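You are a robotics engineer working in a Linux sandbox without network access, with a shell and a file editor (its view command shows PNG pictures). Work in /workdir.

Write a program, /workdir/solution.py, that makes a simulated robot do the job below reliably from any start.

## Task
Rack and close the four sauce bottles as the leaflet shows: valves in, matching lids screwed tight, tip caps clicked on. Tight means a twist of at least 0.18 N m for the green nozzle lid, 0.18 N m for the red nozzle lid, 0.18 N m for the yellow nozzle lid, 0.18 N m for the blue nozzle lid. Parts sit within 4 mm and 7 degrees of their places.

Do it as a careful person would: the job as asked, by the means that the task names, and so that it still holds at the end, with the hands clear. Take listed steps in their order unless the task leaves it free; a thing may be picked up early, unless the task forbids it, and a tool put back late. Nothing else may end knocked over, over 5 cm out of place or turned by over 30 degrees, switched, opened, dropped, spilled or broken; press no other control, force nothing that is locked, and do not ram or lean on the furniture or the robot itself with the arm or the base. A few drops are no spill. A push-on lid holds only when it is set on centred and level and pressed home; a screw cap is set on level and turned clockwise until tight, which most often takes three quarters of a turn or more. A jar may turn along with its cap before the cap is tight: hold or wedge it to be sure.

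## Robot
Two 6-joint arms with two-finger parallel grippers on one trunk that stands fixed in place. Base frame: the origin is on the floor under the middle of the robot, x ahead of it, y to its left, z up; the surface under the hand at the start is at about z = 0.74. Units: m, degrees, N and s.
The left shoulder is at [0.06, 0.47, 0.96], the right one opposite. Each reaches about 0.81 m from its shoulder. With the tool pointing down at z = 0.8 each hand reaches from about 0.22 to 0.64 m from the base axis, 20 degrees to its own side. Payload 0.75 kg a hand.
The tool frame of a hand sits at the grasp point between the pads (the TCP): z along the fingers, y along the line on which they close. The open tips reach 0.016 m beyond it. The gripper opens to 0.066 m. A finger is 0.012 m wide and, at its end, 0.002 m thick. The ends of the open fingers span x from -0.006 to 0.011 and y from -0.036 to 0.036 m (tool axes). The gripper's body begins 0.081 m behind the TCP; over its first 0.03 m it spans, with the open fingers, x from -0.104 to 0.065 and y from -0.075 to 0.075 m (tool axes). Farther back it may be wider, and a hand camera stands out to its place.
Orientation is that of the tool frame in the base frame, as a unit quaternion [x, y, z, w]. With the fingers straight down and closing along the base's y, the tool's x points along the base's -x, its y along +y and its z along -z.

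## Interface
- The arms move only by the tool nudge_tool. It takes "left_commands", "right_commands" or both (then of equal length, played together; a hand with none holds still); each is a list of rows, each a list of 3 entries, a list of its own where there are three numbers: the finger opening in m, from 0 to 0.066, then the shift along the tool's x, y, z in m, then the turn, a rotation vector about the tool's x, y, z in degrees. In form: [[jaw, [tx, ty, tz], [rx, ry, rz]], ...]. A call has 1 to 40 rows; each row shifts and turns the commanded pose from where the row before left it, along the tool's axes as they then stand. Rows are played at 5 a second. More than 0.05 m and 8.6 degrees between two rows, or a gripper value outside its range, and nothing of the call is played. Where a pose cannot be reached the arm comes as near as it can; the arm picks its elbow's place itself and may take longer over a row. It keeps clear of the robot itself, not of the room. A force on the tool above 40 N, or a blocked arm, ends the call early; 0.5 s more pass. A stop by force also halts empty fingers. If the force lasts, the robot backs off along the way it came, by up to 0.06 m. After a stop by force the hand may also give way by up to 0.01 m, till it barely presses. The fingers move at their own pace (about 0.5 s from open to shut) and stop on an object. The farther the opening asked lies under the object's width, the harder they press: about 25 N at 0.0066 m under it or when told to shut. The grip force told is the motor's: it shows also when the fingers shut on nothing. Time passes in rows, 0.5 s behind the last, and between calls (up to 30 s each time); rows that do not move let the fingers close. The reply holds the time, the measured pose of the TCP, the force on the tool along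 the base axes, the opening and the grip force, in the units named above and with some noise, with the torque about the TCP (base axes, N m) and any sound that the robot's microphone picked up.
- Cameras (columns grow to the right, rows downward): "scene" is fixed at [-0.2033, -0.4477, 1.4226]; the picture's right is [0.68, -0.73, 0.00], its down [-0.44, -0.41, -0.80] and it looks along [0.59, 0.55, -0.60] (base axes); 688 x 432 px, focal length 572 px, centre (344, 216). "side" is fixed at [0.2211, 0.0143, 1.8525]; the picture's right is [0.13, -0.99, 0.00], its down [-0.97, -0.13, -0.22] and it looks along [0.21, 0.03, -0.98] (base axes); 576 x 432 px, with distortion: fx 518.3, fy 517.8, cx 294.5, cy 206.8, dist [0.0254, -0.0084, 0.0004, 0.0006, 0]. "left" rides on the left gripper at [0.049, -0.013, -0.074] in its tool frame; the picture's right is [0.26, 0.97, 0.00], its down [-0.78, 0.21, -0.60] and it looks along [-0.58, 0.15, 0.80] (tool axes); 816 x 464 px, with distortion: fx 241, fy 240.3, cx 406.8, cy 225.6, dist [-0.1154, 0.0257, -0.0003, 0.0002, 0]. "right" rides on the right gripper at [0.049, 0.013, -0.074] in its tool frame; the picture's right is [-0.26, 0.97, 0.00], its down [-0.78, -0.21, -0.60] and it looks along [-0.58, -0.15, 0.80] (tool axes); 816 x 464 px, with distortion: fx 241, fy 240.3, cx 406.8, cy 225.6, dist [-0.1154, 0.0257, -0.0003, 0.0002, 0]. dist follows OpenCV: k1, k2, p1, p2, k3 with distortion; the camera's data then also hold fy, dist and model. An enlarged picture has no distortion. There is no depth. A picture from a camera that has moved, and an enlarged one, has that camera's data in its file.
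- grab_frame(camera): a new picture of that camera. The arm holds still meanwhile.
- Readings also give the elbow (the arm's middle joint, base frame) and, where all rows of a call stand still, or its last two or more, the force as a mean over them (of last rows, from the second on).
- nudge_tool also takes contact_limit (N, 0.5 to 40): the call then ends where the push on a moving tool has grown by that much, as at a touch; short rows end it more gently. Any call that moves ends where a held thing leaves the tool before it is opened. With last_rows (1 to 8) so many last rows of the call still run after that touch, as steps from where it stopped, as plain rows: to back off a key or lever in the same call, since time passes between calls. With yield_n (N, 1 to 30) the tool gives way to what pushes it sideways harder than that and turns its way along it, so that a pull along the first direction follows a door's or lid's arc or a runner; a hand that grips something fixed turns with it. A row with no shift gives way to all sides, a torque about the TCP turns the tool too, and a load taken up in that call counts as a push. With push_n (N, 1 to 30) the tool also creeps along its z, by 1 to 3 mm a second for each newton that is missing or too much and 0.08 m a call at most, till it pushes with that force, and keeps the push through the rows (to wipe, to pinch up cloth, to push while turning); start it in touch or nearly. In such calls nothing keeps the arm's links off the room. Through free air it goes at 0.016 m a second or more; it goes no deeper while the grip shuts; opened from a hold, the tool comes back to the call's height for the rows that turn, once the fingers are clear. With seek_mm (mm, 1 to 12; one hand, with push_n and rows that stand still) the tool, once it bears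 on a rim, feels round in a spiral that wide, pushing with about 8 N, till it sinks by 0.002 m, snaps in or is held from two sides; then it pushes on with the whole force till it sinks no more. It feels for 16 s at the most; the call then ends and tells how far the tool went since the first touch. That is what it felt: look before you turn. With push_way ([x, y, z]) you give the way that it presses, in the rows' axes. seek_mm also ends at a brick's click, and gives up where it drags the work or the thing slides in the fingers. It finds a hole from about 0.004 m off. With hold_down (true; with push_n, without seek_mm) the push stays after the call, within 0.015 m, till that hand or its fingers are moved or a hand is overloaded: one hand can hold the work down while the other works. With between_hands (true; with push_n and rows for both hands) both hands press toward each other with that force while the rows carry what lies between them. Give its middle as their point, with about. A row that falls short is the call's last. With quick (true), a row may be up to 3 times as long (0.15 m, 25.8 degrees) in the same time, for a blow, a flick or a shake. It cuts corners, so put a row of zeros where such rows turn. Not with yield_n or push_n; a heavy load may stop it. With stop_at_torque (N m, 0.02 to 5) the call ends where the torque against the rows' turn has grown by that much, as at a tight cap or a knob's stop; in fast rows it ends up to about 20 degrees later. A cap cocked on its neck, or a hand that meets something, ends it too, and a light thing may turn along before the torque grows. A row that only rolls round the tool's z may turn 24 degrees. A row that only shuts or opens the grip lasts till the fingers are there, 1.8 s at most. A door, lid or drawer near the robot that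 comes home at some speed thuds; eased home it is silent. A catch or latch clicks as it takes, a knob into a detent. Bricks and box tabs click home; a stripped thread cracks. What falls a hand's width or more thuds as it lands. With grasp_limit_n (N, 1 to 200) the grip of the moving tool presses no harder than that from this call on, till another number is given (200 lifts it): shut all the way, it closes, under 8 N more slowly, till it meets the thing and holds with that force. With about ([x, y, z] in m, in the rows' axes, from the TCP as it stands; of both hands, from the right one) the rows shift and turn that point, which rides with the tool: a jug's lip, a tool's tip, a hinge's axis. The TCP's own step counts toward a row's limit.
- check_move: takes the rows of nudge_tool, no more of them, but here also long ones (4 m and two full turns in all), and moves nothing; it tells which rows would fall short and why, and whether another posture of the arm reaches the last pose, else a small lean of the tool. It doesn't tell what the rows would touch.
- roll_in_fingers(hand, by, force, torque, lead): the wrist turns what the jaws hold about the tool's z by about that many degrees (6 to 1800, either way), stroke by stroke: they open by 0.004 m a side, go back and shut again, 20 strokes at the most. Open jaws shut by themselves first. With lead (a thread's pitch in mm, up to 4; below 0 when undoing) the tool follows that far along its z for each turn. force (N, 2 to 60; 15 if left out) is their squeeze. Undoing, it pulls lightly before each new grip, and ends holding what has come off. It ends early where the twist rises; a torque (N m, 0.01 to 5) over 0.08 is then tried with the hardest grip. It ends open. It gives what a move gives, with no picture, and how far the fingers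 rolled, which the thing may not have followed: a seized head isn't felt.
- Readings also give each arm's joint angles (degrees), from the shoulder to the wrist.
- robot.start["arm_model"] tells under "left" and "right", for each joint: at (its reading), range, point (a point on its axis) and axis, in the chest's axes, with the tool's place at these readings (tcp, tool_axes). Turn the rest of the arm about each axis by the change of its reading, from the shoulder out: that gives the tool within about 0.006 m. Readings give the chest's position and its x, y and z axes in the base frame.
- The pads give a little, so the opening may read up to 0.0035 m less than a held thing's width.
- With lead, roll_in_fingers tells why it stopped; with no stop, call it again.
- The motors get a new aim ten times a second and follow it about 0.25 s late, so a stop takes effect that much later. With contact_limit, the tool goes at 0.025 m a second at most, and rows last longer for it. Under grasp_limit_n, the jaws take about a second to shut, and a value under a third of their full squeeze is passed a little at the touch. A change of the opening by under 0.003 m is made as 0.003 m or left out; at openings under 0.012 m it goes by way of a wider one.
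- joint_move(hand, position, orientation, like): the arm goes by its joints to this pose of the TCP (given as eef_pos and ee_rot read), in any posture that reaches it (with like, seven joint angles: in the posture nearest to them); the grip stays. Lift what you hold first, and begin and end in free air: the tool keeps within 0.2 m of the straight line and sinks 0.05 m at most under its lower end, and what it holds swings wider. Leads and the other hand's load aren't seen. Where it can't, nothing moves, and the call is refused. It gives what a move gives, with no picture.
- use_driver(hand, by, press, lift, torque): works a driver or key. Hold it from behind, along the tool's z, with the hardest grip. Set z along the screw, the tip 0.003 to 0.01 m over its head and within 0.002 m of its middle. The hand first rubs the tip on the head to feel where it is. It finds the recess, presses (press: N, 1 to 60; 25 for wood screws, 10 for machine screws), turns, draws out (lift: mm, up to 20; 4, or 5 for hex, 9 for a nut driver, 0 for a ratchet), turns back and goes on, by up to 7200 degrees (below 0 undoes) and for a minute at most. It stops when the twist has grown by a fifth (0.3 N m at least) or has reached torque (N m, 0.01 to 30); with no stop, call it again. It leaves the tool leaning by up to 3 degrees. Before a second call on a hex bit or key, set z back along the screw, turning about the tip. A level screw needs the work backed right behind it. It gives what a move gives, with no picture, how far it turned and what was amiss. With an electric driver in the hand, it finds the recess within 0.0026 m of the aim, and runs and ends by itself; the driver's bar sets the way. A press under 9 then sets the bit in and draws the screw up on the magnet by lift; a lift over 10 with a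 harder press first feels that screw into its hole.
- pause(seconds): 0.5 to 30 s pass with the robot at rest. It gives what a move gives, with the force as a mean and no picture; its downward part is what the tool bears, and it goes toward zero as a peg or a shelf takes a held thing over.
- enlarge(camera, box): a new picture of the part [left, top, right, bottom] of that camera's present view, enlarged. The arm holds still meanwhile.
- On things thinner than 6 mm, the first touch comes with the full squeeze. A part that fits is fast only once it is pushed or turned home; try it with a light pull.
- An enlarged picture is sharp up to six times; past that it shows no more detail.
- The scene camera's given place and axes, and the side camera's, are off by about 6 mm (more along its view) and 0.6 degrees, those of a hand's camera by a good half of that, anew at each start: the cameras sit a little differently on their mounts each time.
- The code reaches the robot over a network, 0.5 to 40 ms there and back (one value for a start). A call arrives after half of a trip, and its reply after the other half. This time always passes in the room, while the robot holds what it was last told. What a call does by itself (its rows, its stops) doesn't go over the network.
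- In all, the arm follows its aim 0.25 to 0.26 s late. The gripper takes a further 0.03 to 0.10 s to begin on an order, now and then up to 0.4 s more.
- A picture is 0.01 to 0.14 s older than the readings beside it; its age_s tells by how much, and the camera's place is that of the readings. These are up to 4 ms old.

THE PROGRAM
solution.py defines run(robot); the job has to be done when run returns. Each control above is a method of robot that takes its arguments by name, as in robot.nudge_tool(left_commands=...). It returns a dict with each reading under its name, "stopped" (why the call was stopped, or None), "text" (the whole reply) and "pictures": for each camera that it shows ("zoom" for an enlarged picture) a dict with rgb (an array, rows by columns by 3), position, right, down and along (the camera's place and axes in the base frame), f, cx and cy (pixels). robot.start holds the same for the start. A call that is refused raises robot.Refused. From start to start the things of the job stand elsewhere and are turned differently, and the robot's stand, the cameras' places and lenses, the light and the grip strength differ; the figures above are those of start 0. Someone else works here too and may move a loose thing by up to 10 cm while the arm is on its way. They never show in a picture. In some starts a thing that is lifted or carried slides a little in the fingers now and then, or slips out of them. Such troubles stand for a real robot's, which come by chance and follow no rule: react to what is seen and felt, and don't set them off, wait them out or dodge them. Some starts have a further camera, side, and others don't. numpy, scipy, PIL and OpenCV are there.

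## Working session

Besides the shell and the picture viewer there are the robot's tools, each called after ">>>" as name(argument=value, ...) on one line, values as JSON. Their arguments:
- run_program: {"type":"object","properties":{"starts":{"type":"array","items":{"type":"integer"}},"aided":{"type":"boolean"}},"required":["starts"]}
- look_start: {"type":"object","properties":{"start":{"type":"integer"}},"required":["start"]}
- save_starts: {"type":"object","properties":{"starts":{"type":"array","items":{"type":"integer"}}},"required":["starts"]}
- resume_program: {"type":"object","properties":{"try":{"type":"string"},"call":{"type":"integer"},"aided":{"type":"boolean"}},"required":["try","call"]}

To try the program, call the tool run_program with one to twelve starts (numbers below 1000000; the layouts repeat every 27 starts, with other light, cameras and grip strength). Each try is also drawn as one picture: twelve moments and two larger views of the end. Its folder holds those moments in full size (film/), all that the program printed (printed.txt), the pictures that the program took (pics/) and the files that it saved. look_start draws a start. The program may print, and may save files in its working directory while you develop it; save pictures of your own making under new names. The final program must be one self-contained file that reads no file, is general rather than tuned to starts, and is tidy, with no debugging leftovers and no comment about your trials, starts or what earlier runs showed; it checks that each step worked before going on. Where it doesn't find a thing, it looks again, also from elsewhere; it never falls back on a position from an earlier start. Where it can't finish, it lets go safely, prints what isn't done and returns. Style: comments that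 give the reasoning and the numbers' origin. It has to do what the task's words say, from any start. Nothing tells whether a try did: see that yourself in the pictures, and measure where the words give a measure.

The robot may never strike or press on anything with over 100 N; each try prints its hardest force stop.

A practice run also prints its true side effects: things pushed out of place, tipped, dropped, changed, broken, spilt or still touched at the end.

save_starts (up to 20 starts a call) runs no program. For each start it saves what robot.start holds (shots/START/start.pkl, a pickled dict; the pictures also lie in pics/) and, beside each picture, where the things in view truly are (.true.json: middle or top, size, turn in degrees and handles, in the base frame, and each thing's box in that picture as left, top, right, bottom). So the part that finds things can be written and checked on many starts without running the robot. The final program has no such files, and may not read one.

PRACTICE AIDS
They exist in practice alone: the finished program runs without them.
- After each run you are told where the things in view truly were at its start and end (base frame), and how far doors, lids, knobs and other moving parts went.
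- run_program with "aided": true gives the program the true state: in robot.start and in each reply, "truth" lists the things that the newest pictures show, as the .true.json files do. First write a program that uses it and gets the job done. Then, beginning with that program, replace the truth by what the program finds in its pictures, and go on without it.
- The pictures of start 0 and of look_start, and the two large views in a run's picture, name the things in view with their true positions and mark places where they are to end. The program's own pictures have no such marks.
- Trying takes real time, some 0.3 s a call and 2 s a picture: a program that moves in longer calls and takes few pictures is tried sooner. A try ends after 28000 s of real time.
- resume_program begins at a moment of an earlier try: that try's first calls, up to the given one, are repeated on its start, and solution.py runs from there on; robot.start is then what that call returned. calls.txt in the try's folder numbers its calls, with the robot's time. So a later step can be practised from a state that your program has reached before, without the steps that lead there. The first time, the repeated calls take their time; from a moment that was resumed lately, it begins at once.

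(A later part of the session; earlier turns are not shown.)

```bash
cd /workdir && cat src/c_vision.py src/e_plan.py
```

```text
# --------------------------------------------------------------------- vision

COLOURS = ("green", "red", "yellow", "blue")
# Middle and half width of each colour's hue in degrees, after grey balance.
HUES = {"green": (130, 35), "red": (357, 13), "yellow": (45, 10), "blue": (226, 18), "orange": (23, 10)}


class View:
    """A picture, its lens, and where its camera is believed to be (eye)."""

    def __init__(self, picture, eye=None, gains=None):
        self.rgb = np.asarray(picture["rgb"])[:, :, :3].astype(np.float32)
        self.size = np.array(self.rgb.shape[1::-1])
        self.focal = np.array([picture["f"], picture.get("fy", picture["f"])], float)
        # The given centre counts from the picture's corner, arrays from the first pixel's middle.
        self.centre = np.array([picture["cx"], picture["cy"]], float) - 0.5
        self.dist = np.array(picture["dist"], float) if picture.get("dist") is not None else np.zeros(5)
        self.told = pose(picture["position"], Rotation.from_matrix(np.column_stack(
            [picture["right"], picture["down"], picture["along"]])).as_matrix())
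        self.eye = self.told if eye is None else eye
        self.gains = np.ones(3, np.float32) if gains is None else gains
        self.smooth = cv2.GaussianBlur(self.rgb, (0, 0), 0.8)
        self.blockers = []

    def pixels(self, local):
        """Pixels of points in the camera's frame; far outside the picture for those behind it."""
        xy = local[:, :2] / np.maximum(local[:, 2:], 1e-3)
        r2 = (xy ** 2).sum(1, keepdims=True)
        k1, k2, p1, p2, k3 = self.dist
        x, y, r = xy[:, :1], xy[:, 1:], np.minimum(r2, 6.0)
        bent = xy * (1 + r * (k1 + r * (k2 + r * k3))) + (r2 < 6) * np.hstack(
            [2 * p1 * x * y + p2 * (r + 2 * x * x), p1 * (r + 2 * y * y) + 2 * p2 * x * y])
        return np.where(local[:, 2:] > 1e-3, bent * self.focal + self.centre, -1e5)

    def project(self, points):
        return self.pixels(carry(inv(self.eye), np.atleast_2d(points)))

    def rays(self, uv):
        """Unit lines of sight through pixels, in the camera's frame."""
        lens = np.array([[self.focal[0], 0, self.centre[0]], [0, self.focal[1], self.centre[1]], [0, 0, 1]])
        xy = cv2.undistortPointsIter(np.array(uv, float).reshape(-1, 1, 2), lens, self.dist, None, None,
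                                     (cv2.TERM_CRITERIA_COUNT, 30, 0))[:, 0]
        return unit(np.c_[xy, np.ones(len(xy))])

    def at_height(self, uv, z):
        rays = self.rays(uv) @ self.eye[:3, :3].T
        return self.eye[:3, 3] + rays * (z - self.eye[2, 3]) / np.minimum(rays[:, 2:], -1e-3)

    def inside(self, uv, border=3):
        return ((uv > border) & (uv < self.size - 1 - border)).all(1)

    def sample(self, image, uv):
        grid = uv.astype(np.float32).reshape(len(uv), -1, 2)
        return cv2.remap(image, grid[..., 0], grid[..., 1], cv2.INTER_LINEAR, borderMode=cv2.BORDER_REPLICATE)

    def balance(self, points):
        """Set the gains that make the bare table, seen at most of these points, grey."""
        uv = self.project(points)
        uv = uv[self.inside(uv)]
        if len(uv) > 30:
            seen = self.sample(self.smooth, uv)[:, 0]
            bright = seen[seen.sum(1) >= np.percentile(seen.sum(1), 45)] + 1
            tint = np.median(bright / bright.mean(1, keepdims=True), axis=0)
            self.gains = (1 / tint).astype(np.float32)

    def hsv(self):
        return cv2.cvtColor(self.smooth * self.gains / 255, cv2.COLOR_RGB2HSV)

    def mask(self, colour):
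        """1 where the picture has that colour, else 0."""
        middle, width = HUES[colour]
        hue, saturation, value = cv2.split(self.hsv)
        return ((np.abs((hue - middle + 180) % 360 - 180) < width) & (saturation > 0.33)
                & (saturation * value > 0.05)).astype(np.float32)


def in_sight(view, points, blockers, margin):
    """Which points lie in the picture, behind none of the blockers ((shape, pose), grown by margin)."""
    eye = view.eye[:3, 3]
    seen = view.inside(view.project(points))
    rays = unit(points - eye)
    for shape, at in blockers:
        middle = (shape.corners.min(0) + shape.corners.max(0)) / 2
        radius = np.linalg.norm(shape.corners - middle, axis=1).max() + abs(margin)
        near = seen & (np.linalg.norm(np.cross(rays, carry(at, middle) - eye), axis=1) < radius)
        if near.any():
            back = inv(at)
            seen[near] = ~shape.hides(carry(back, eye), carry(back, points[near]), margin)
    return seen


def visible_edges(view, frame, bodies, blockers, spacing):
    """Edge points and tangents of bodies ((shape, pose) in frame) that the view can show."""
    placed = [(shape, frame @ at) for shape, at in bodies]
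    found = []
    for index, (shape, at) in enumerate(placed):
        local = carry(inv(at), view.eye[:3, 3])
        distance = max(0.05, np.linalg.norm(local - shape.corners.mean(0)))
        step = spacing * min(distance, 0.25 * distance + 0.75 * abs(local[2]) + 0.03) / view.focal[0]
        points, tangents = shape.edges(local, max(step, 0.25 * MM))
        points, tangents = carry(at, points), tangents @ at[:3, :3].T
        keep = in_sight(view, points, placed[:index] + placed[index + 1:], -0.3 * MM)
        keep[keep] = in_sight(view, points[keep], list(blockers) + view.blockers, 0.8 * MM)
        found.append((points[keep], tangents[keep]))
    points, tangents = join(found)
    return carry(inv(frame), points), tangents @ frame[:3, :3]


def edge_normals(view, frame, points, tangents):
    uv = view.project(carry(frame, points))
    along = unit(view.project(carry(frame, points + 1e-4 * tangents)) - uv)
    return uv, along, along[:, ::-1] * [1, -1]


def edge_candidates(view, uv, along, across, reach):
    """Offsets and strengths of the colour edges within reach pixels across each point."""
    offsets = np.arange(-reach - 2, reach + 3.0)
    line = uv[:, None] + offsets[None, :, None] * across[:, None]
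    colour = sum(view.sample(view.smooth, line + k * along[:, None]) for k in (-1.5, 0, 1.5)) / 3
    # The square root evens out the contrast of bright and of dim pictures.
    slope = np.linalg.norm(colour[:, 2:] - colour[:, :-2], axis=2) / np.sqrt(colour.mean(2)[:, 1:-1] + 30)
    left, middle, right = slope[:, :-2], slope[:, 1:-1], slope[:, 2:]
    peak = (middle >= left) & (middle > right)
    where = offsets[2:-2] + 0.5 * (left - right) / np.minimum(left - 2 * middle + right, -1e-6) * peak
    noise = max(0.12, 1.5 * np.median(slope))
    return where, peak * np.clip((middle - noise) / (middle + 3 * noise), 0, 1)


class Fit:
    """A fitted pose, the share of the edge points that were met, and their number. The picture
    alone would pull it further by the step that solves: information @ step = pull."""

    def __init__(self, frame, share=0.0, count=0, information=None, pull=None):
        self.frame, self.share, self.count, self.information, self.pull = frame, share, count, information, pull


def refine(view, frame, bodies, spread, blockers=(), reach=6, prior=None):
    """Fit the pose of a rigid group of bodies to the picture's edges. spread: how far it
    may lie from the prior pose, along and about its own axes (m, radians)."""
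    prior = frame if prior is None else prior
    stiffness = np.diag(1 / np.square(spread))
    fit = Fit(frame)
    for width in (reach / 2, max(reach / 4, 1), 1.0):
        points, tangents = visible_edges(view, frame, bodies, blockers, 3)
        if len(points) < 12:
            return Fit(frame)
        keep = np.linspace(0, len(points) - 1, min(len(points), 900)).astype(int)
        points, tangents = points[keep], tangents[keep]
        uv, along, across = edge_normals(view, frame, points, tangents)
        where, strength = edge_candidates(view, uv, along, across, int(2 * width + 2))

        def shift(at):
            return ((view.project(carry(at, points)) - uv) * across).sum(1)

        slopes = np.column_stack([shift(frame @ twist(1e-5 * axis)) / 1e-5 for axis in np.eye(6)])
        for sigma in np.linspace(width, max(0.6, width / 2), 6):
            # Each point is drawn to its candidates by their strength and nearness, or to none.
            gaps = where - shift(frame)[:, None]
            pull = strength * np.exp(-0.5 * (gaps / sigma) ** 2)
            total = pull.sum(1) + 1e-9
            # Neighbouring points share their errors, so about 60 count as independent.
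            weight = total / (total + 0.1) / sigma ** 2 * min(1, 60 / len(points)) * 4
            normal = slopes.T @ (weight[:, None] * slopes) + stiffness
            force = slopes.T @ (weight * (pull * gaps).sum(1) / total) - stiffness @ untwist(inv(prior) @ frame)
            frame = frame @ twist(np.linalg.solve(normal, force))
        met = ((np.abs(where - shift(frame)[:, None]) < 1.3) & (strength > 0.1)).any(1)
        fit = Fit(frame, met.mean(), int(met.sum()), normal - stiffness, stiffness @ untwist(inv(prior) @ frame))
    return fit


def search(view, frame, bodies, blockers, reach, depth=0.0, colour=None):
    """The pose, shifted by up to reach across the line of sight and depth along it,
    at which the bodies' edges best meet edges of the same direction (and colour)."""
    points, tangents = visible_edges(view, frame, bodies, blockers, 6)
    if len(points) < 10:
        return frame
    keep = np.linspace(0, len(points) - 1, min(len(points), 160)).astype(int)
    across = edge_normals(view, frame, points[keep], tangents[keep])[2]
    points = carry(frame, points[keep])
    sight = points.mean(0) - view.eye[:3, 3]
    distance = np.linalg.norm(sight)
    grain = max(1.0, reach * view.focal[0] / distance / 14)
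    side = unit(np.cross(sight, view.eye[:3, 1]))
    step = grain * distance / view.focal[0]
    deeper = 2 * step * distance / np.ptp(points, axis=0).max()
    grid = np.arange(-int(reach / step), int(reach / step) + 1) * step
    depths = np.arange(-int(depth / deeper + 0.5), int(depth / deeper + 0.5) + 1) * deeper
    moves = np.array(list(itertools.product(grid, grid, depths))) @ [side, np.cross(unit(sight), side), unit(sight)]
    uv = view.project((points[None] + moves[:, None]).reshape(-1, 3))
    uv = (uv.reshape(len(moves), -1, 2) + 0.5) / grain - 0.5

    def shrunk(image):
        return cv2.resize(image, None, fx=1 / grain, fy=1 / grain, interpolation=cv2.INTER_AREA)

    xx, xy, yy = (view.sample(t, uv) for t in edge_tensor(shrunk(view.smooth)))
    u, v = across.T
    energy = np.maximum(xx * u * u + 2 * xy * u * v + yy * v * v, 0)
    clear = np.maximum(np.sqrt(energy) - np.sqrt(np.maximum(xx + yy - energy, 0)), 0)
    clear = clear / (clear + 0.6)
    if colour:
        clear *= 0.3 + 0.7 * view.sample(cv2.dilate(shrunk(view.mask(colour)), np.ones((3, 3))), uv)
    score = np.where(((uv > 0) & (uv < view.size / grain - 1)).all(2), clear, 0.15).mean(1)
    score -= 0.03 * (np.linalg.norm(moves, axis=1) / max(reach, depth)) ** 2
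    return pose(moves[score.argmax()]) @ frame


def edge_tensor(image):
    """Products of the colour slopes along the columns and rows, summed over the colours."""
    image = cv2.sqrt(image + 30)
    gx, gy = cv2.Sobel(image, -1, 1, 0, scale=0.25), cv2.Sobel(image, -1, 0, 1, scale=0.25)
    return [cv2.transform(product, np.ones((1, 3))) for product in (gx * gx, gx * gy, gy * gy)]


def blobs(view, colour, least=4):
    """Middle (pixels) and area of each patch of that colour; lettering on labels is closed over."""
    mask = cv2.morphologyEx(view.mask(colour).astype(np.uint8), cv2.MORPH_CLOSE, np.ones((3, 3)))
    found = []
    for contour in cv2.findContours(mask, cv2.RETR_EXTERNAL, cv2.CHAIN_APPROX_NONE)[0]:
        moments = cv2.moments(cv2.convexHull(contour))
        if moments["m00"] >= least:
            found.append((moments["m10"] / moments["m00"], moments["m01"] / moments["m00"], moments["m00"]))
    return np.array(found).reshape(-1, 3)


# ------------------------------------------------------------------- planning

# The room that the arms keep on their ways where they can: calibration leaves about 2 mm, and
# the soft joints stray by up to 10 mm in a fast move.
MARGIN = 0.016
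# Upper arm, forearm, and wrist to TCP, from the arm's model.
UPPER_ARM, FOREARM, HAND = 0.3059, 0.3, 0.1997
# Balls (x, y, z, radius in mm, tool axes) that cover a shut finger and the gripper's body,
# after pictures of one hand taken from the side.
FINGER_BALLS = np.array([(1.5, 1.3, 14, 2.3), (6.5, 1.3, 14, 2.3), (-1, 3.5, 7, 3.5), (8, 3.5, 7, 3.5),
                         (-3, 6, -2, 5), (8, 6, -2, 5), (-6, 9, -13, 7), (9, 9, -13, 7),
                         (-10, 12, -27, 10), (9, 12, -27, 10), (-16, 17, -45, 14), (13, 17, -45, 14),
                         (-16, 18, -65, 15), (13, 18, -65, 15)]) * MM
BODY_BALLS = np.array([(x, y, -95, 17) for x in (-30, 14) for y in (-62, -31, 0, 31, 62)]
                      + [(54, 14, -91, 18), (54, -14, -91, 18), (-62, 0, -122, 30), (-95, 0, -125, 34),
                         (-116, 0, -125, 30), (0, 0, -135, 42), (0, 0, -185, 42)]) * MM


def box(x0, x1, y0, y1, top):
    return Block([(x / MM, y / MM, z / MM) for x in (x0, x1) for y in (y0, y1) for z in (0.3, top)]), pose()


# The table, and the plank that carries the arms, as the fixed cameras show them.
FURNITURE = [box(-1, 2, -2, 2, TABLE), box(-1, 0.17, -2, 2, 0.835)]


def posture(arm, tools):
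    """For many tool poses: elbow, wrist, and the metres to spare before the arm no longer takes
    them with ease. The wrist stays bent, since near straight its two rolls would have to spin."""
    shoulder, z = arm.chain.shoulder, tools[:, :3, 2]
    wrist = tools[:, :3, 3] - HAND * z
    span = wrist - shoulder
    length = np.linalg.norm(span, axis=1)
    outward = unit(span * [1, 1, 0])
    rise = np.arcsin(span[:, 2] / length) + np.arccos(np.clip(
        (UPPER_ARM ** 2 + length ** 2 - FOREARM ** 2) / (2 * UPPER_ARM * length), -1, 1))
    elbow = shoulder + UPPER_ARM * (np.cos(rise)[:, None] * outward + np.sin(rise)[:, None] * UP)
    forearm = unit(wrist - elbow)
    hinge = unit(np.cross(forearm, z))
    cosines = [(forearm * z).sum(1), (hinge * np.cross(UP, outward)).sum(1), (hinge * tools[:, :3, 1]).sum(1)]
    bend, arm_roll, hand_roll = np.degrees(np.arccos(np.clip(cosines, -1, 1)))
    # The arm is straight at 0.606 m. A degree of the wrist's counts as a millimetre.
    spare = [0.602 - length, length - 0.24, np.hypot(span[:, 0], span[:, 1]) - 0.11,
             (bend - 18) * MM, (122 - bend) * MM, (105 - arm_roll) * MM, (165 - hand_roll) * MM]
    return elbow, wrist, np.min(spare, axis=0)


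def arm_balls(arm, tools, jaw, held=None):
    """Middles (pose, ball, axis) and radii of the balls that cover an arm and what it holds."""
    own = [(FINGER_BALLS + [0, jaw / 2, 0, 0]) * [1, side, 1, 1] for side in (1, -1)] + [BODY_BALLS]
    if held is not None:
        thing, in_hand = held
        own.append(np.c_[carry(in_hand, thing.shape.corners), np.full(len(thing.shape.corners), 2 * MM)])
    own = np.vstack(own)
    middles = own[:, :3] @ tools[:, :3, :3].transpose(0, 2, 1) + tools[:, None, :3, 3]
    elbow, wrist, _ = posture(arm, tools)
    shares = np.linspace(0, 1, 6)[:, None]
    forearm = wrist[:, None] + shares * (elbow - wrist)[:, None]
    return np.concatenate([middles, forearm], axis=1), np.r_[own[:, 3], np.full(len(shares), 0.04)]


def clearance(arm, tools, jaw, obstacles, held=None, other=None, spare=0.0):
    """For each tool pose, the least gap (up to 0.04 m) between the arm with what it holds and
    the obstacles or the other arm; -1 where the arm does not take the pose with ease."""
    tools = np.reshape(tools, (-1, 4, 4))
    easy = posture(arm, inv(arm.foot(arm.error)) @ tools)[2] > spare
    gaps = np.full(len(tools), -1.0)
    if not easy.any():
        return gaps
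    middles, radii = arm_balls(arm, tools[easy], jaw, held)
    points, radii = middles.reshape(-1, 3), np.tile(radii, len(middles))
    least = np.full(len(points), 0.04)
    for shape, at in obstacles:
        corners = carry(at, shape.corners)
        near = np.flatnonzero(points[:, 2] - radii < corners[:, 2].max() + 0.04)
        near = near[np.maximum(corners.min(0) - points[near], points[near] - corners.max(0)).max(1) < radii[near] + 0.04]
        if len(near):
            least[near] = np.minimum(least[near], shape.distance(carry(inv(at), points[near])) - radii[near])
    if other is not None:
        theirs, sizes = arm_balls(other, other.tool[None], other.jaw)
        near = np.flatnonzero((np.abs(points - theirs[0].mean(0)) < np.ptp(theirs[0], axis=0) + 0.15).all(1))
        if len(near):
            # The robot keeps some room between its arms by itself, so leave it 0.02 m more.
            least[near] = np.minimum(least[near], (cdist(points[near], theirs[0]) - sizes).min(1) - radii[near] - 0.02)
    gaps[easy] = least.reshape(len(middles), -1).min(1)
    return gaps


def blend(a, b, shares):
    """The poses at these shares of the straight leg from a to b."""
    poses = np.tile(np.eye(4), (len(shares), 1, 1))
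    poses[:, :3, 3] = a[:3, 3] + np.outer(shares, b[:3, 3] - a[:3, 3])
    poses[:, :3, :3] = Rotation.from_rotvec(np.outer(shares, turn_vector(b[:3, :3] @ a[:3, :3].T))).as_matrix() @ a[:3, :3]
    return poses


def along(a, b):
    """Poses about 0.01 m apart on the leg from a to b; the hand's body is 0.15 m from its TCP."""
    length, angle = apart(a, b)
    return blend(a, b, np.linspace(0, 1, int((length + 0.15 * np.radians(angle)) / 0.01) + 2))


def route(start, goal, gaps, low):
    """Corners of a short path with room to spare by gaps(poses), or None. With low it
    keeps near the table, so that a thing which slips does not fall far."""
    ends = np.array([start, goal])
    end_gaps = gaps(ends)
    if end_gaps[1] < 0:
        return None

    def leg_gap(a, b):
        # An arm may leave from wherever it stands.
        poses = along(a, b)
        return np.where(np.linalg.norm(poses[:, :3, 3] - start[:3, 3], axis=1) < 0.006, 1, gaps(poses)).min()

    if leg_gap(start, goal) > min(MARGIN, np.abs(end_gaps).min() - 2 * MM) and (not low or apart(start, goal)[0] < 0.12):
        return [goal]
    # A lattice through the goal, and a column over the start; the tool turns as it gets on.
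    cell = np.array([0.025, 0.025, 0.02])
    first = np.floor((ends[:, :3, 3].min(0) - (0.13, 0.1, 0) - goal[:3, 3]) / cell)
    last = np.ceil((ends[:, :3, 3].max(0) + (0.1, 0.1, 0.15) - goal[:3, 3]) / cell)
    steps = np.array([s for s in itertools.product(*map(np.arange, first, last + 1)) if any(s)])
    places = np.vstack([ends[:, :3, 3], start[:3, 3] + np.outer(np.arange(1, 8) * cell[2], UP), goal[:3, 3] + steps * cell])
    from_ends = cdist(places * [1, 1, 0.3], ends[:, :3, 3] * [1, 1, 0.3]) + 1e-9
    nodes = blend(start, goal, from_ends[:, 0] / from_ends.sum(1))
    nodes[:, :3, 3] = places
    room = np.r_[np.abs(end_gaps).clip(3 * MM, 0.04), gaps(nodes[2:])]
    nodes, room = nodes[room >= 3 * MM], room[room >= 3 * MM]
    places = nodes[:, :3, 3]
    toll = 1 + (np.maximum(MARGIN + 4 * MM - room, 0) / 0.005) ** 2 + low * 15 * (places[:, 2] - places[:, 2].min())
    pairs = KDTree(places).query_pairs(0.043, output_type="ndarray")
    costs = np.linalg.norm(places[pairs[:, 0]] - places[pairs[:, 1]], axis=1) * toll[pairs].sum(1)
    for _ in range(12):
        graph = csr_matrix((costs, pairs.T), shape=(len(nodes),) * 2)
        before = dijkstra(graph, directed=False, indices=1, return_predecessors=True)[1]
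        if before[0] < 0:
            return None
        path = [0]
        while path[-1] != 1:
            path.append(before[path[-1]])
        # Straighten it: from each corner go to the farthest node that loses no room and no lowness.
        corners = [0]
        while corners[-1] < len(path) - 1:
            i = corners[-1]
            for j in range(len(path) - 1, i, -1):
                part = path[i:j + 1]
                rise = np.linspace(*places[[path[i], path[j]], 2], len(part)) - places[part, 2]
                needed = max(min(MARGIN, room[part].min() - 2 * MM), 1 * MM) if j > i + 1 else 1 * MM
                if (not low or rise.max() < 0.025) and leg_gap(nodes[path[i]], nodes[path[j]]) >= needed:
                    corners.append(j)
                    break
            else:
                costs[(pairs == sorted(path[i:i + 2])).all(1)] = np.inf
                break
        else:
            return [nodes[path[k]] for k in corners[1:]]
    return None
```

```bash
cd /workdir && cat src/f_scene.py src/g_job.py src/h_work.py
```

```text
# ------------------------------------------------------ finding and calibrating

# How far an arm's errors may go: joint offsets, sag per N m, shift and turn of its foot.
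ARM_SPREAD = np.r_[np.radians([1, 1.5, 1.5, 3, 3, 3, 0.01, 0.2, 0.3, 0.7, 1, 0.01]), [6 * MM] * 3, np.radians([0.5] * 3)]
# What that error model leaves unexplained of a camera's place and aim.
EYE_SPREAD = np.r_[[0.5 * MM] * 3, np.radians([0.1] * 3)]
# Hue and saturation of the sauces through the bottles' walls: mint, red wine jus, mustard, aioli.
SAUCES = np.array([(92, 0.44), (2, 0.42), (40, 0.72), (40, 0.18)])
# Points of the table that are mostly bare, for the grey balance.
BARE = np.array([(x, y, TABLE) for x in np.arange(0.25, 0.65, 0.015) for y in np.arange(-0.3, 0.4, 0.015)])


def lever(point, pivot):
    """How a shift and turn of the pivot shifts and turns the point."""
    out = np.eye(6)
    out[:3, 3:] = np.cross(np.eye(3), point - pivot).T
    return out


def spread_of(thing, across, upward, degrees):
    """How far a thing may be off along and about its own axes; a round one shows no yaw."""
    tilt = np.radians(degrees)
    return np.array([across, across, upward, tilt, tilt, 1e-4 if thing.round else tilt])


def racks_by_labels(view):
    """Poses of the rack at which at least three of its four labels are seen in their row."""
    spots = [blobs(view, colour, 12) for colour in COLOURS]
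    spots = [view.at_height(s[:, :2], TABLE + BASE.height) if len(s) else np.full((1, 3), 9.0) for s in spots]
    found = []
    for i, j in itertools.combinations(range(4), 2):
        for a, b in itertools.product(spots[i], spots[j]):
            way = (a - b) / (SLOTS[i] - SLOTS[j])
            scale = np.linalg.norm(way)
            if 0.75 < scale < 1.35 and way[1] > 0.9 * scale:
                row = a + np.outer(SLOTS - SLOTS[i], way)
                misses = np.array([np.linalg.norm(s - p, axis=1).min() for s, p in zip(spots, row)])
                if (misses < 0.012).sum() >= 3:
                    # A row that seems too long is nearer to the camera than the table was thought to be.
                    middle = view.eye[:3, 3] + (row.mean(0) - view.eye[:3, 3]) / scale
                    frame = level(*middle, np.arctan2(-way[0], way[1])) @ pose((-BASE.prints[0, :2].mean(), 0, -BASE.height))
                    found.append((np.minimum(misses, 0.012).sum(), frame))
    return [frame for _, frame in sorted(found, key=lambda entry: entry[0])]


def fit_thing(view, thing, blockers, reach, spread, frame=None):
    """Search for a thing within reach of its believed pose, then fit it to the edges."""
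    frame = thing.frame if frame is None else frame
    colour = None if thing.kind == "bottle" else thing.colour
    found = search(view, frame, thing.bodies, blockers, reach, reach, colour) if reach else frame
    fit = refine(view, found, thing.bodies, spread, blockers, reach=8, prior=frame)
    return refine(view, fit.frame, thing.bodies, spread, blockers, reach=3, prior=frame)


def evidence(views, thing, blockers):
    """The share of a thing's edges that the three views which see it best do show."""
    counts = [len(visible_edges(view, thing.frame, thing.bodies, blockers, 3)[0]) for view in views]
    fits = [fit_thing(views[k], thing, blockers, 3 * MM, spread_of(thing, 2 * MM, 2 * MM, 0.5)) for k in np.argsort(counts)[-3:]]
    return float(np.mean([fit.share for fit in fits if fit.count] or [0]))


def fit_mount(arm, views):
    """Where the camera sits on the hand, from the open fingers' outline. In the mean of
    several pictures the fingers stay sharp and all behind them is blurred."""
    view = copy.copy(views[0])
    view.smooth = np.mean([v.smooth for v in views], axis=0)
    view.eye, view.blockers = arm.told_mounts[0], []
    bodies, spread = BODIES["fingers"], [4 * MM] * 3 + [0.003] * 3
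    found = search(view, pose(), bodies, (), 0.008, 0.014)
    fit = refine(view, refine(view, found, bodies, spread).frame, bodies, spread, reach=3, prior=found)
    if fit.share < 0.6:
        raise Trouble(f"the {arm.hand} camera does not show its fingers plainly")
    arm.mount = inv(fit.frame) @ view.eye


def adjust(arms, sightings):
    """Fit the arms' errors and the upright things' places and yaws to all sightings,
    each a view, a thing, and its fit in that camera's frame."""
    things = list(dict.fromkeys(sighting[1] for sighting in sightings))
    views = list(dict.fromkeys(sighting[0] for sighting in sightings))
    first = 18 * len(arms)
    stiffness = np.r_[np.tile(ARM_SPREAD ** -2.0, len(arms)), np.full(3 * len(things), 1.0)]
    for doubt in (1e4, 100, 20, 12, 12):
        normal = np.diag(stiffness)
        force = -stiffness * np.r_[np.ravel([arm.error for arm in arms]), np.zeros(3 * len(things))]
        by_view = {}
        for view in views:
            arm = view.arm
            arm.place_view(view)
            _, points, hinges = arm.chain.links(view.joints + arm.error[:6])
            joints = np.hstack([np.cross(hinges, view.eye[:3, 3] - points), hinges]).T
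            by_view[view] = np.hstack(
                [joints, joints * arm.chain.weight(view.joints), lever(view.eye[:3, 3], arm.chain.shoulder)])
        for view, thing, fit in sightings:
            at = view.eye @ fit.frame
            axes, eye = np.kron(np.eye(2), at[:3, :3]), lever(at[:3, 3], view.eye[:3, 3])
            information = axes @ fit.information @ axes.T
            soften = np.linalg.inv(np.eye(6) + information @ (eye * EYE_SPREAD ** 2) @ eye.T)
            step = np.r_[thing.place - at[:3, 3], turn_vector(thing.frame[:3, :3] @ at[:3, :3].T)]
            step[5] *= not thing.round
            information, pull = soften @ information, soften @ (axes @ fit.pull - information @ step)
            # A sighting that disagrees with the rest counts for less.
            trust = 1 / (1 + pull @ np.linalg.solve(information + np.diag(np.repeat([1e4, 100], 3)), pull) / doubt)
            slopes = np.zeros((6, len(force)))
            own, its = 18 * arms.index(view.arm), first + 3 * things.index(thing)
            slopes[:, own:own + 18] = -eye @ by_view[view]
            slopes[[0, 1, 5], [its, its + 1, its + 2]] = 1, 1, not thing.round
            normal += trust * slopes.T @ information @ slopes
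            force += trust * slopes.T @ pull
        step = np.linalg.solve(normal, force)
        for arm, change in zip(arms, step[:first].reshape(-1, 18)):
            arm.error = arm.error + change
        for thing, (x, y, yaw) in zip(things, step[first:].reshape(-1, 3)):
            thing.frame = pose(thing.place + (x, y, 0), turn(UP * yaw) @ thing.frame[:3, :3])
    for view in views:
        view.arm.place_view(view)


class Chart:
    """A grid over the table on which several views vote for where a thing stands."""

    def __init__(self, views, middle, half, cell=2.5 * MM):
        self.views, self.cell = views, cell
        self.xs, self.ys = (np.arange(m - h, m + h, cell) for m, h in zip(middle, half))

    def layer(self, view, height, blockers):
        """The grid's pixels at that height over the table, and a weight for each: none where
        it is hidden, most where it is seen from near and from above."""
        points = np.stack(np.meshgrid(self.xs, self.ys, [TABLE + height], indexing="ij"), -1).reshape(-1, 3)
        uv = view.project(points)
        coarse = np.stack(np.meshgrid(*(np.arange(2.5, n, 6) for n in view.size)), -1)
        free = in_sight(view, view.at_height(coarse, TABLE + max(height - 0.01, 0)), view.blockers + blockers, 2 * MM)
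        free = view.sample(free.reshape(coarse.shape[:2]).astype(np.float32), (uv.reshape(len(self.xs), -1, 2) - 2.5) / 6)
        weight = (view.eye[2, 3] - TABLE - height) ** 2 / ((points - view.eye[:3, 3]) ** 2).sum(1) ** 2 * view.inside(uv)
        return uv.reshape(len(self.xs), -1, 2), (weight.reshape(free.shape) * (free > 0.9)).astype(np.float32)

    def band(self, inner, outer):
        """A kernel over the ring between two radii, and each of its cells' offsets."""
        offsets = np.mgrid[[slice(-int(outer / self.cell) - 1, int(outer / self.cell) + 2)] * 2] * self.cell
        radius = np.hypot(*offsets)
        kernel = np.clip(np.minimum(radius - inner, outer - radius) / self.cell + 0.5, 0, 1)
        return (kernel / kernel.sum()).astype(np.float32), offsets / (radius + 1e-9)

    def rings(self, height, radius, blockers):
        """How plainly a level circle at that height shows around each cell."""
        kernel, (u, v) = self.band(radius - 2.5 * MM, radius + 2.5 * MM)
        votes = weights = 0
        for view in self.views:
            uv, weight = self.layer(view, height, blockers)
            yy, xy, xx = edge_tensor(view.sample(view.smooth, uv))
            # An edge counts by the cosine of twice its angle with the circle, so clutter cancels.
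            scale = weight / (xx + yy + 0.5)
            votes += (cv2.filter2D((xx - yy) * scale, -1, kernel * (u * u - v * v))
                      + cv2.filter2D(2 * xy * scale, -1, kernel * 2 * u * v))
            weights += cv2.filter2D(weight, -1, kernel)
        return votes / (weights + 3)

    def discs(self, colours, radius, blockers):
        """For each colour, how well a low part of that radius and colour, with none
        of that colour around it, explains the pictures at each cell."""
        layers = [(view, *self.layer(view, 9 * MM, blockers)) for view in self.views]
        inside, around = self.band(-1, 0.75 * radius)[0], self.band(radius + 6 * MM, radius + 13 * MM)[0]
        weights = sum(weight for _, _, weight in layers)
        scores = {}
        for colour in colours:
            votes = sum(view.sample(view.mask(colour), uv) * weight for view, uv, weight in layers)
            share = [cv2.filter2D(votes, -1, k) / (cv2.filter2D(weights, -1, k) + 1.5) for k in (inside, around)]
            scores[colour] = share[0] - 1.5 * share[1]
        return scores

    def peaks(self, score, count, apart_by):
        """The highest peaks: score and place."""
        score, found = score.copy(), []
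        for _ in range(count):
            i, j = np.unravel_index(score.argmax(), score.shape)
            found.append((float(score[i, j]), np.array([self.xs[i], self.ys[j], TABLE])))
            score[np.hypot(self.xs[:, None] - self.xs[i], self.ys - self.ys[j]) < apart_by] = -1
        return found


def find_plate(chart, blockers):
    """Score and pose of the best row of four rings the size of the plate's holes."""
    rings = chart.rings(PLATE.height, PLATE.holes[0, 2], blockers)
    best = []
    for yaw in np.radians(np.arange(-30, 31, 1.5)):
        shifts = np.outer(SLOTS / chart.cell, [np.cos(yaw), -np.sin(yaw)])
        row = np.mean([cv2.warpAffine(rings, np.c_[np.eye(2), shift], rings.shape[::-1]) for shift in shifts], axis=0)
        score, place = chart.peaks(row, 1, 0)[0]
        best.append((score, level(*place, yaw)))
    return max(best, key=lambda entry: entry[0])


def find_leaflet(views, rack):
    """The pose behind the rack at which the card's outline is brighter inside than outside."""
    outline = join([line_edges(a, b, 0.04) for a, b in LEAFLET.lines])[0]
    middle = np.mean(CARD, axis=0) * MM
    best = np.array([0.15, 0, 0])
    for steps, count, band in (((0.011, 0.013, 0.04), 9, 0.07), ((0.003, 0.003, 0.012), 5, 0.025)):
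        grid = best + np.array(list(itertools.product(range(-count, count + 1), repeat=3))) * steps
        points = np.vstack([middle + (outline - middle) * scale for scale in (1 - band, 1 + band)])
        turns = Rotation.from_rotvec(grid[:, 2:] * UP).as_matrix()
        points = carry(rack.frame, (points @ turns.transpose(0, 2, 1) + (grid * [1, 1, 0])[:, None]).reshape(-1, 3))
        total = 0
        for view in views:
            uv = view.project(points)
            # The dilation wipes out the print; the black fingers and all else that is dark tell nothing.
            bright = np.log(cv2.dilate(view.smooth.min(2), np.ones((3, 3))) + 10)
            seen = view.sample(bright, uv.reshape(len(grid), -1, 2))
            valid = view.inside(uv).reshape(seen.shape) & (seen > np.percentile(bright, 98) - 1.1)
            inner, outer = np.split(seen, 2, axis=1)
            total += (np.clip(inner - outer, -0.2, 0.2) * np.logical_and(*np.split(valid, 2, axis=1))).sum(1)
        best = grid[total.argmax()]
    return rack.frame @ level(best[0], best[1], 0, best[2])


def sauce_misses(views, bottle, blockers):
    """How far the tint of a bottle's body is from that of each sauce."""
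    seen = [np.zeros((1, 3))]
    for view in views:
        toward = np.arctan2(*(view.eye[:3, 3] - bottle.place)[1::-1])
        points = np.array([(0.028 * np.cos(toward + a), 0.028 * np.sin(toward + a), z)
                           for a in np.linspace(-0.9, 0.9, 7) for z in np.arange(0.015, 0.085, 0.01)]) + bottle.place
        uv = view.project(points)[in_sight(view, points, view.blockers + blockers, 2 * MM)]
        if len(uv):
            seen.append(view.sample(view.hsv, uv)[:, 0])
    hue, saturation, _ = np.vstack(seen).T
    tint = saturation * np.exp(1j * np.radians(hue))
    return np.abs(np.median(tint.real) + 1j * np.median(tint.imag) - SAUCES[:, 1] * np.exp(1j * np.radians(SAUCES[:, 0])))


# -------------------------------------------------------------------- the job

# Where each arm looks from: x and y from the rack's middle (y toward its own side), height,
# heading (toward its own side) and tilt. The poses differ in every joint, so that the
# pictures tell the joints' errors apart, and together they cover that half of the table.
LOOKOUTS = [(-0.13, 0.10, 0.99, -20, 12), (-0.17, 0.02, 0.96, -15, 35), (-0.16, 0.15, 0.95, -50, 45),
            (-0.06, 0.18, 0.97, -65, 22), (-0.10, 0.03, 0.96, 15, 20), (-0.24, 0.05, 1.02, -25, 0),
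            (-0.22, 0.30, 1.04, 0, 10), (0.0, 0.27, 1.04, -5, 18), (-0.03, 0.40, 1.06, -75, 15)]


class Job:
    def __init__(self, robot):
        self.robot = robot
        self.arms = [Arm(robot, hand) for hand in HANDS]
        self.things, self.views, self.sightings = [], [], []
        self.rack = self.plate = self.leaflet = None

    def other(self, arm):
        return self.arms[1 - self.arms.index(arm)]

    def in_reach(self, arm, goal):
        """The goal, drawn toward the shoulder as far as is needed."""
        inward = unit((arm.chain.shoulder - goal[:3, 3]) * [1, 1, 0])
        poses = np.array([pose(inward * pull) @ goal for pull in np.arange(0, 0.25, 0.01)])
        easy = posture(arm, poses)[2] > 0.012
        return poses[easy.argmax()] if easy.any() else None

    def home(self, arm):
        """High on the arm's own side, out of the other's way."""
        return pose((0.36, 0.42 * arm.side, 1.09), tool_axes(-10 * arm.side, 10))

    def sight(self, view, thing, reach, frame=None):
        """Note where a view shows a thing that may be off by reach; tells whether it does."""
        self.sightings = [s for s in self.sightings if s[:2] != (view, thing)]
        spread = spread_of(thing, max(reach, 3 * MM), max(reach, 3 * MM), max(reach / 0.003, 1))
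        fit = fit_thing(view, thing, bodies_of(self.things, [thing]), reach, spread, frame)
        if fit.share > 0.5 and fit.count > 15:
            fit.frame = inv(view.eye) @ fit.frame
            self.sightings.append((view, thing, fit))
            return True
        return False

    def sight_rack(self, view):
        return any(self.sight(view, self.rack, 0.012, frame) for frame in racks_by_labels(view)[:1])

    def sight_all(self, things, reach):
        """Sight the things in the views that are near enough to them, and fit everything anew."""
        for thing, view in itertools.product(things, self.views):
            if np.linalg.norm(thing.place - view.eye[:3, 3]) < 0.55:
                self.sight(view, thing, reach)
        adjust(self.arms, self.sightings)
        for view in self.views:
            view.arm.place_view(view)

    def survey(self):
        """Find all parts in the views, the large ones first, since they hide the small ones."""
        self.sight_all([self.rack], 0.008)
        chart = Chart(self.views, (0.5, self.rack.place[1] + 0.02), (0.35, 0.52))
        score, frame = find_plate(chart, self.rack.placed())
        log('plate',score)
        self.plate = Thing("plate", frame)
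        self.things.append(self.plate)
        self.sight_all([self.rack, self.plate], 0.005)
        self.leaflet = Thing("leaflet", find_leaflet(self.views, self.rack))
        self.things.append(self.leaflet)
        bottles = []
        for score, place in chart.peaks(chart.rings(BOTTLE.height, 19.5 * MM, self.leaflet.placed()), 8, 0.05):
            bottle = Thing("bottle", level(*place))
            share = evidence(self.views, bottle, bodies_of(self.things))
            log('bottle',round(score,2),round(share,2),place[:2])
            if len(bottles) < 4 and score + share > 0.95:
                bottles.append(bottle)
                self.things.append(bottle)
        self.sight_all(bottles, 0.004)
        misses = np.array([sauce_misses(self.views, b, bodies_of(self.things, [b])) for b in bottles])
        order = min(itertools.permutations(range(4)), key=lambda order: misses[range(4), order].sum())
        log('colours',misses[range(4), order].round(2))
        for bottle, index in zip(bottles, order):
            bottle.colour = COLOURS[index]
        for kind, colours, count in (("lid", COLOURS, 1), ("valve", ["orange"], 4), ("cap", COLOURS, 1)):
            found = []
            for colour, score in chart.discs(colours, BODIES[kind][0][0].radius, bodies_of(self.things)).items():
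                peaks = chart.peaks(score, count + 1, 0.03)
                log(kind,colour,[(round(p[0],2),round(evidence(self.views,Thing(kind,level(*p[1]),colour),bodies_of(self.things)),2)) for p in peaks])
                found += [Thing(kind, level(*place), colour) for _, place in peaks[:count]]
            self.things += found
            self.sight_all(found, 0)

    def find_rack(self):
        for arm, x, y in itertools.product(self.arms, (0.34, 0.27, 0.41), (0.12, 0.2)):
            arm.move(pose((x, y * arm.side, 1.05), tool_axes(-15 * arm.side, 15)))
            view = arm.view()
            view.balance(BARE)
            for frame in racks_by_labels(view)[:1]:
                self.rack = Thing("rack", level(*frame[:2, 3]))
                if self.sight_rack(view):
                    self.things.append(self.rack)
                    return
            arm.move(self.home(arm))
        raise Trouble("the rack's base is not to be seen")

    def look_around(self, arm):
        views = []
        for x, y, z, heading, tilt in LOOKOUTS:
            place = (max(self.rack.place[0] + x, 0.27), self.rack.place[1] + y * arm.side, z)
            goal = self.in_reach(arm, pose(place, tool_axes(heading * arm.side, tilt)))
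            if goal is None:
                continue
            arm.move(goal)
            views.append(arm.view())
            views[-1].balance(BARE)
            arm.picture.gains = np.median([view.gains for view in views], axis=0)
            if self.sight_rack(views[-1]):
                adjust(self.arms, self.sightings)
        arm.move(self.home(arm))
        fit_mount(arm, views)
        adjust(self.arms, self.sightings)
        self.views += views

    def bodies(self, but=()):
        for arm in self.arms:
            if arm.held and arm.in_hand is not None:
                arm.held.frame = arm.tool @ arm.in_hand
        return bodies_of(self.things, but)

    def gaps(self, arm, but=(), jaw=None):
        """A function that tells the arm's clearance at poses, leaving out some things."""
        obstacles = self.bodies([arm.held, *but]) + FURNITURE
        held = (arm.held, arm.in_hand) if arm.held else None
        return lambda poses: clearance(arm, poses, arm.jaw if jaw is None else jaw, obstacles, held, self.other(arm))

    def travel(self, arm, goal):
        corners = route(arm.tool, goal, self.gaps(arm), low=arm.held is not None)
        if corners is None:
            raise Trouble(f"the {arm.hand} arm finds no free way to {goal[:3, 3].round(3)}")
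        arm.move(*corners)

    def look(self, arm, thing, reach=0.005, points=None, view=None, degrees=0.4):
        """Fit a thing, as this arm sees it now, in an enlarged picture."""
        blockers = self.bodies([thing])
        points = thing.corners() if points is None else points
        view = view or arm.zoom(np.vstack([points + shift for shift in reach * np.r_[np.eye(3), -np.eye(3)]]))
        blockers = self.bodies([thing])
        fit = fit_thing(view, thing, blockers, reach, spread_of(thing, reach, 0.003, degrees))
        fit.view = view
        log('look',arm.hand,thing.name,round(fit.share,2),fit.count,(untwist(inv(thing.frame)@fit.frame)*np.repeat([1000,57.3],3)).round(1))
        shot(view,thing,fit,blockers)
        return fit


# The point of the pads that holds things, in the tool's frame.
PAD = np.array([4.5, 0, 11]) * MM


def grip_pose(place, heading, tilt):
    axes = tool_axes(heading, tilt)
    return pose(place - axes @ PAD, axes)


def raised(frame, height):
    return pose(UP * height) @ frame
```

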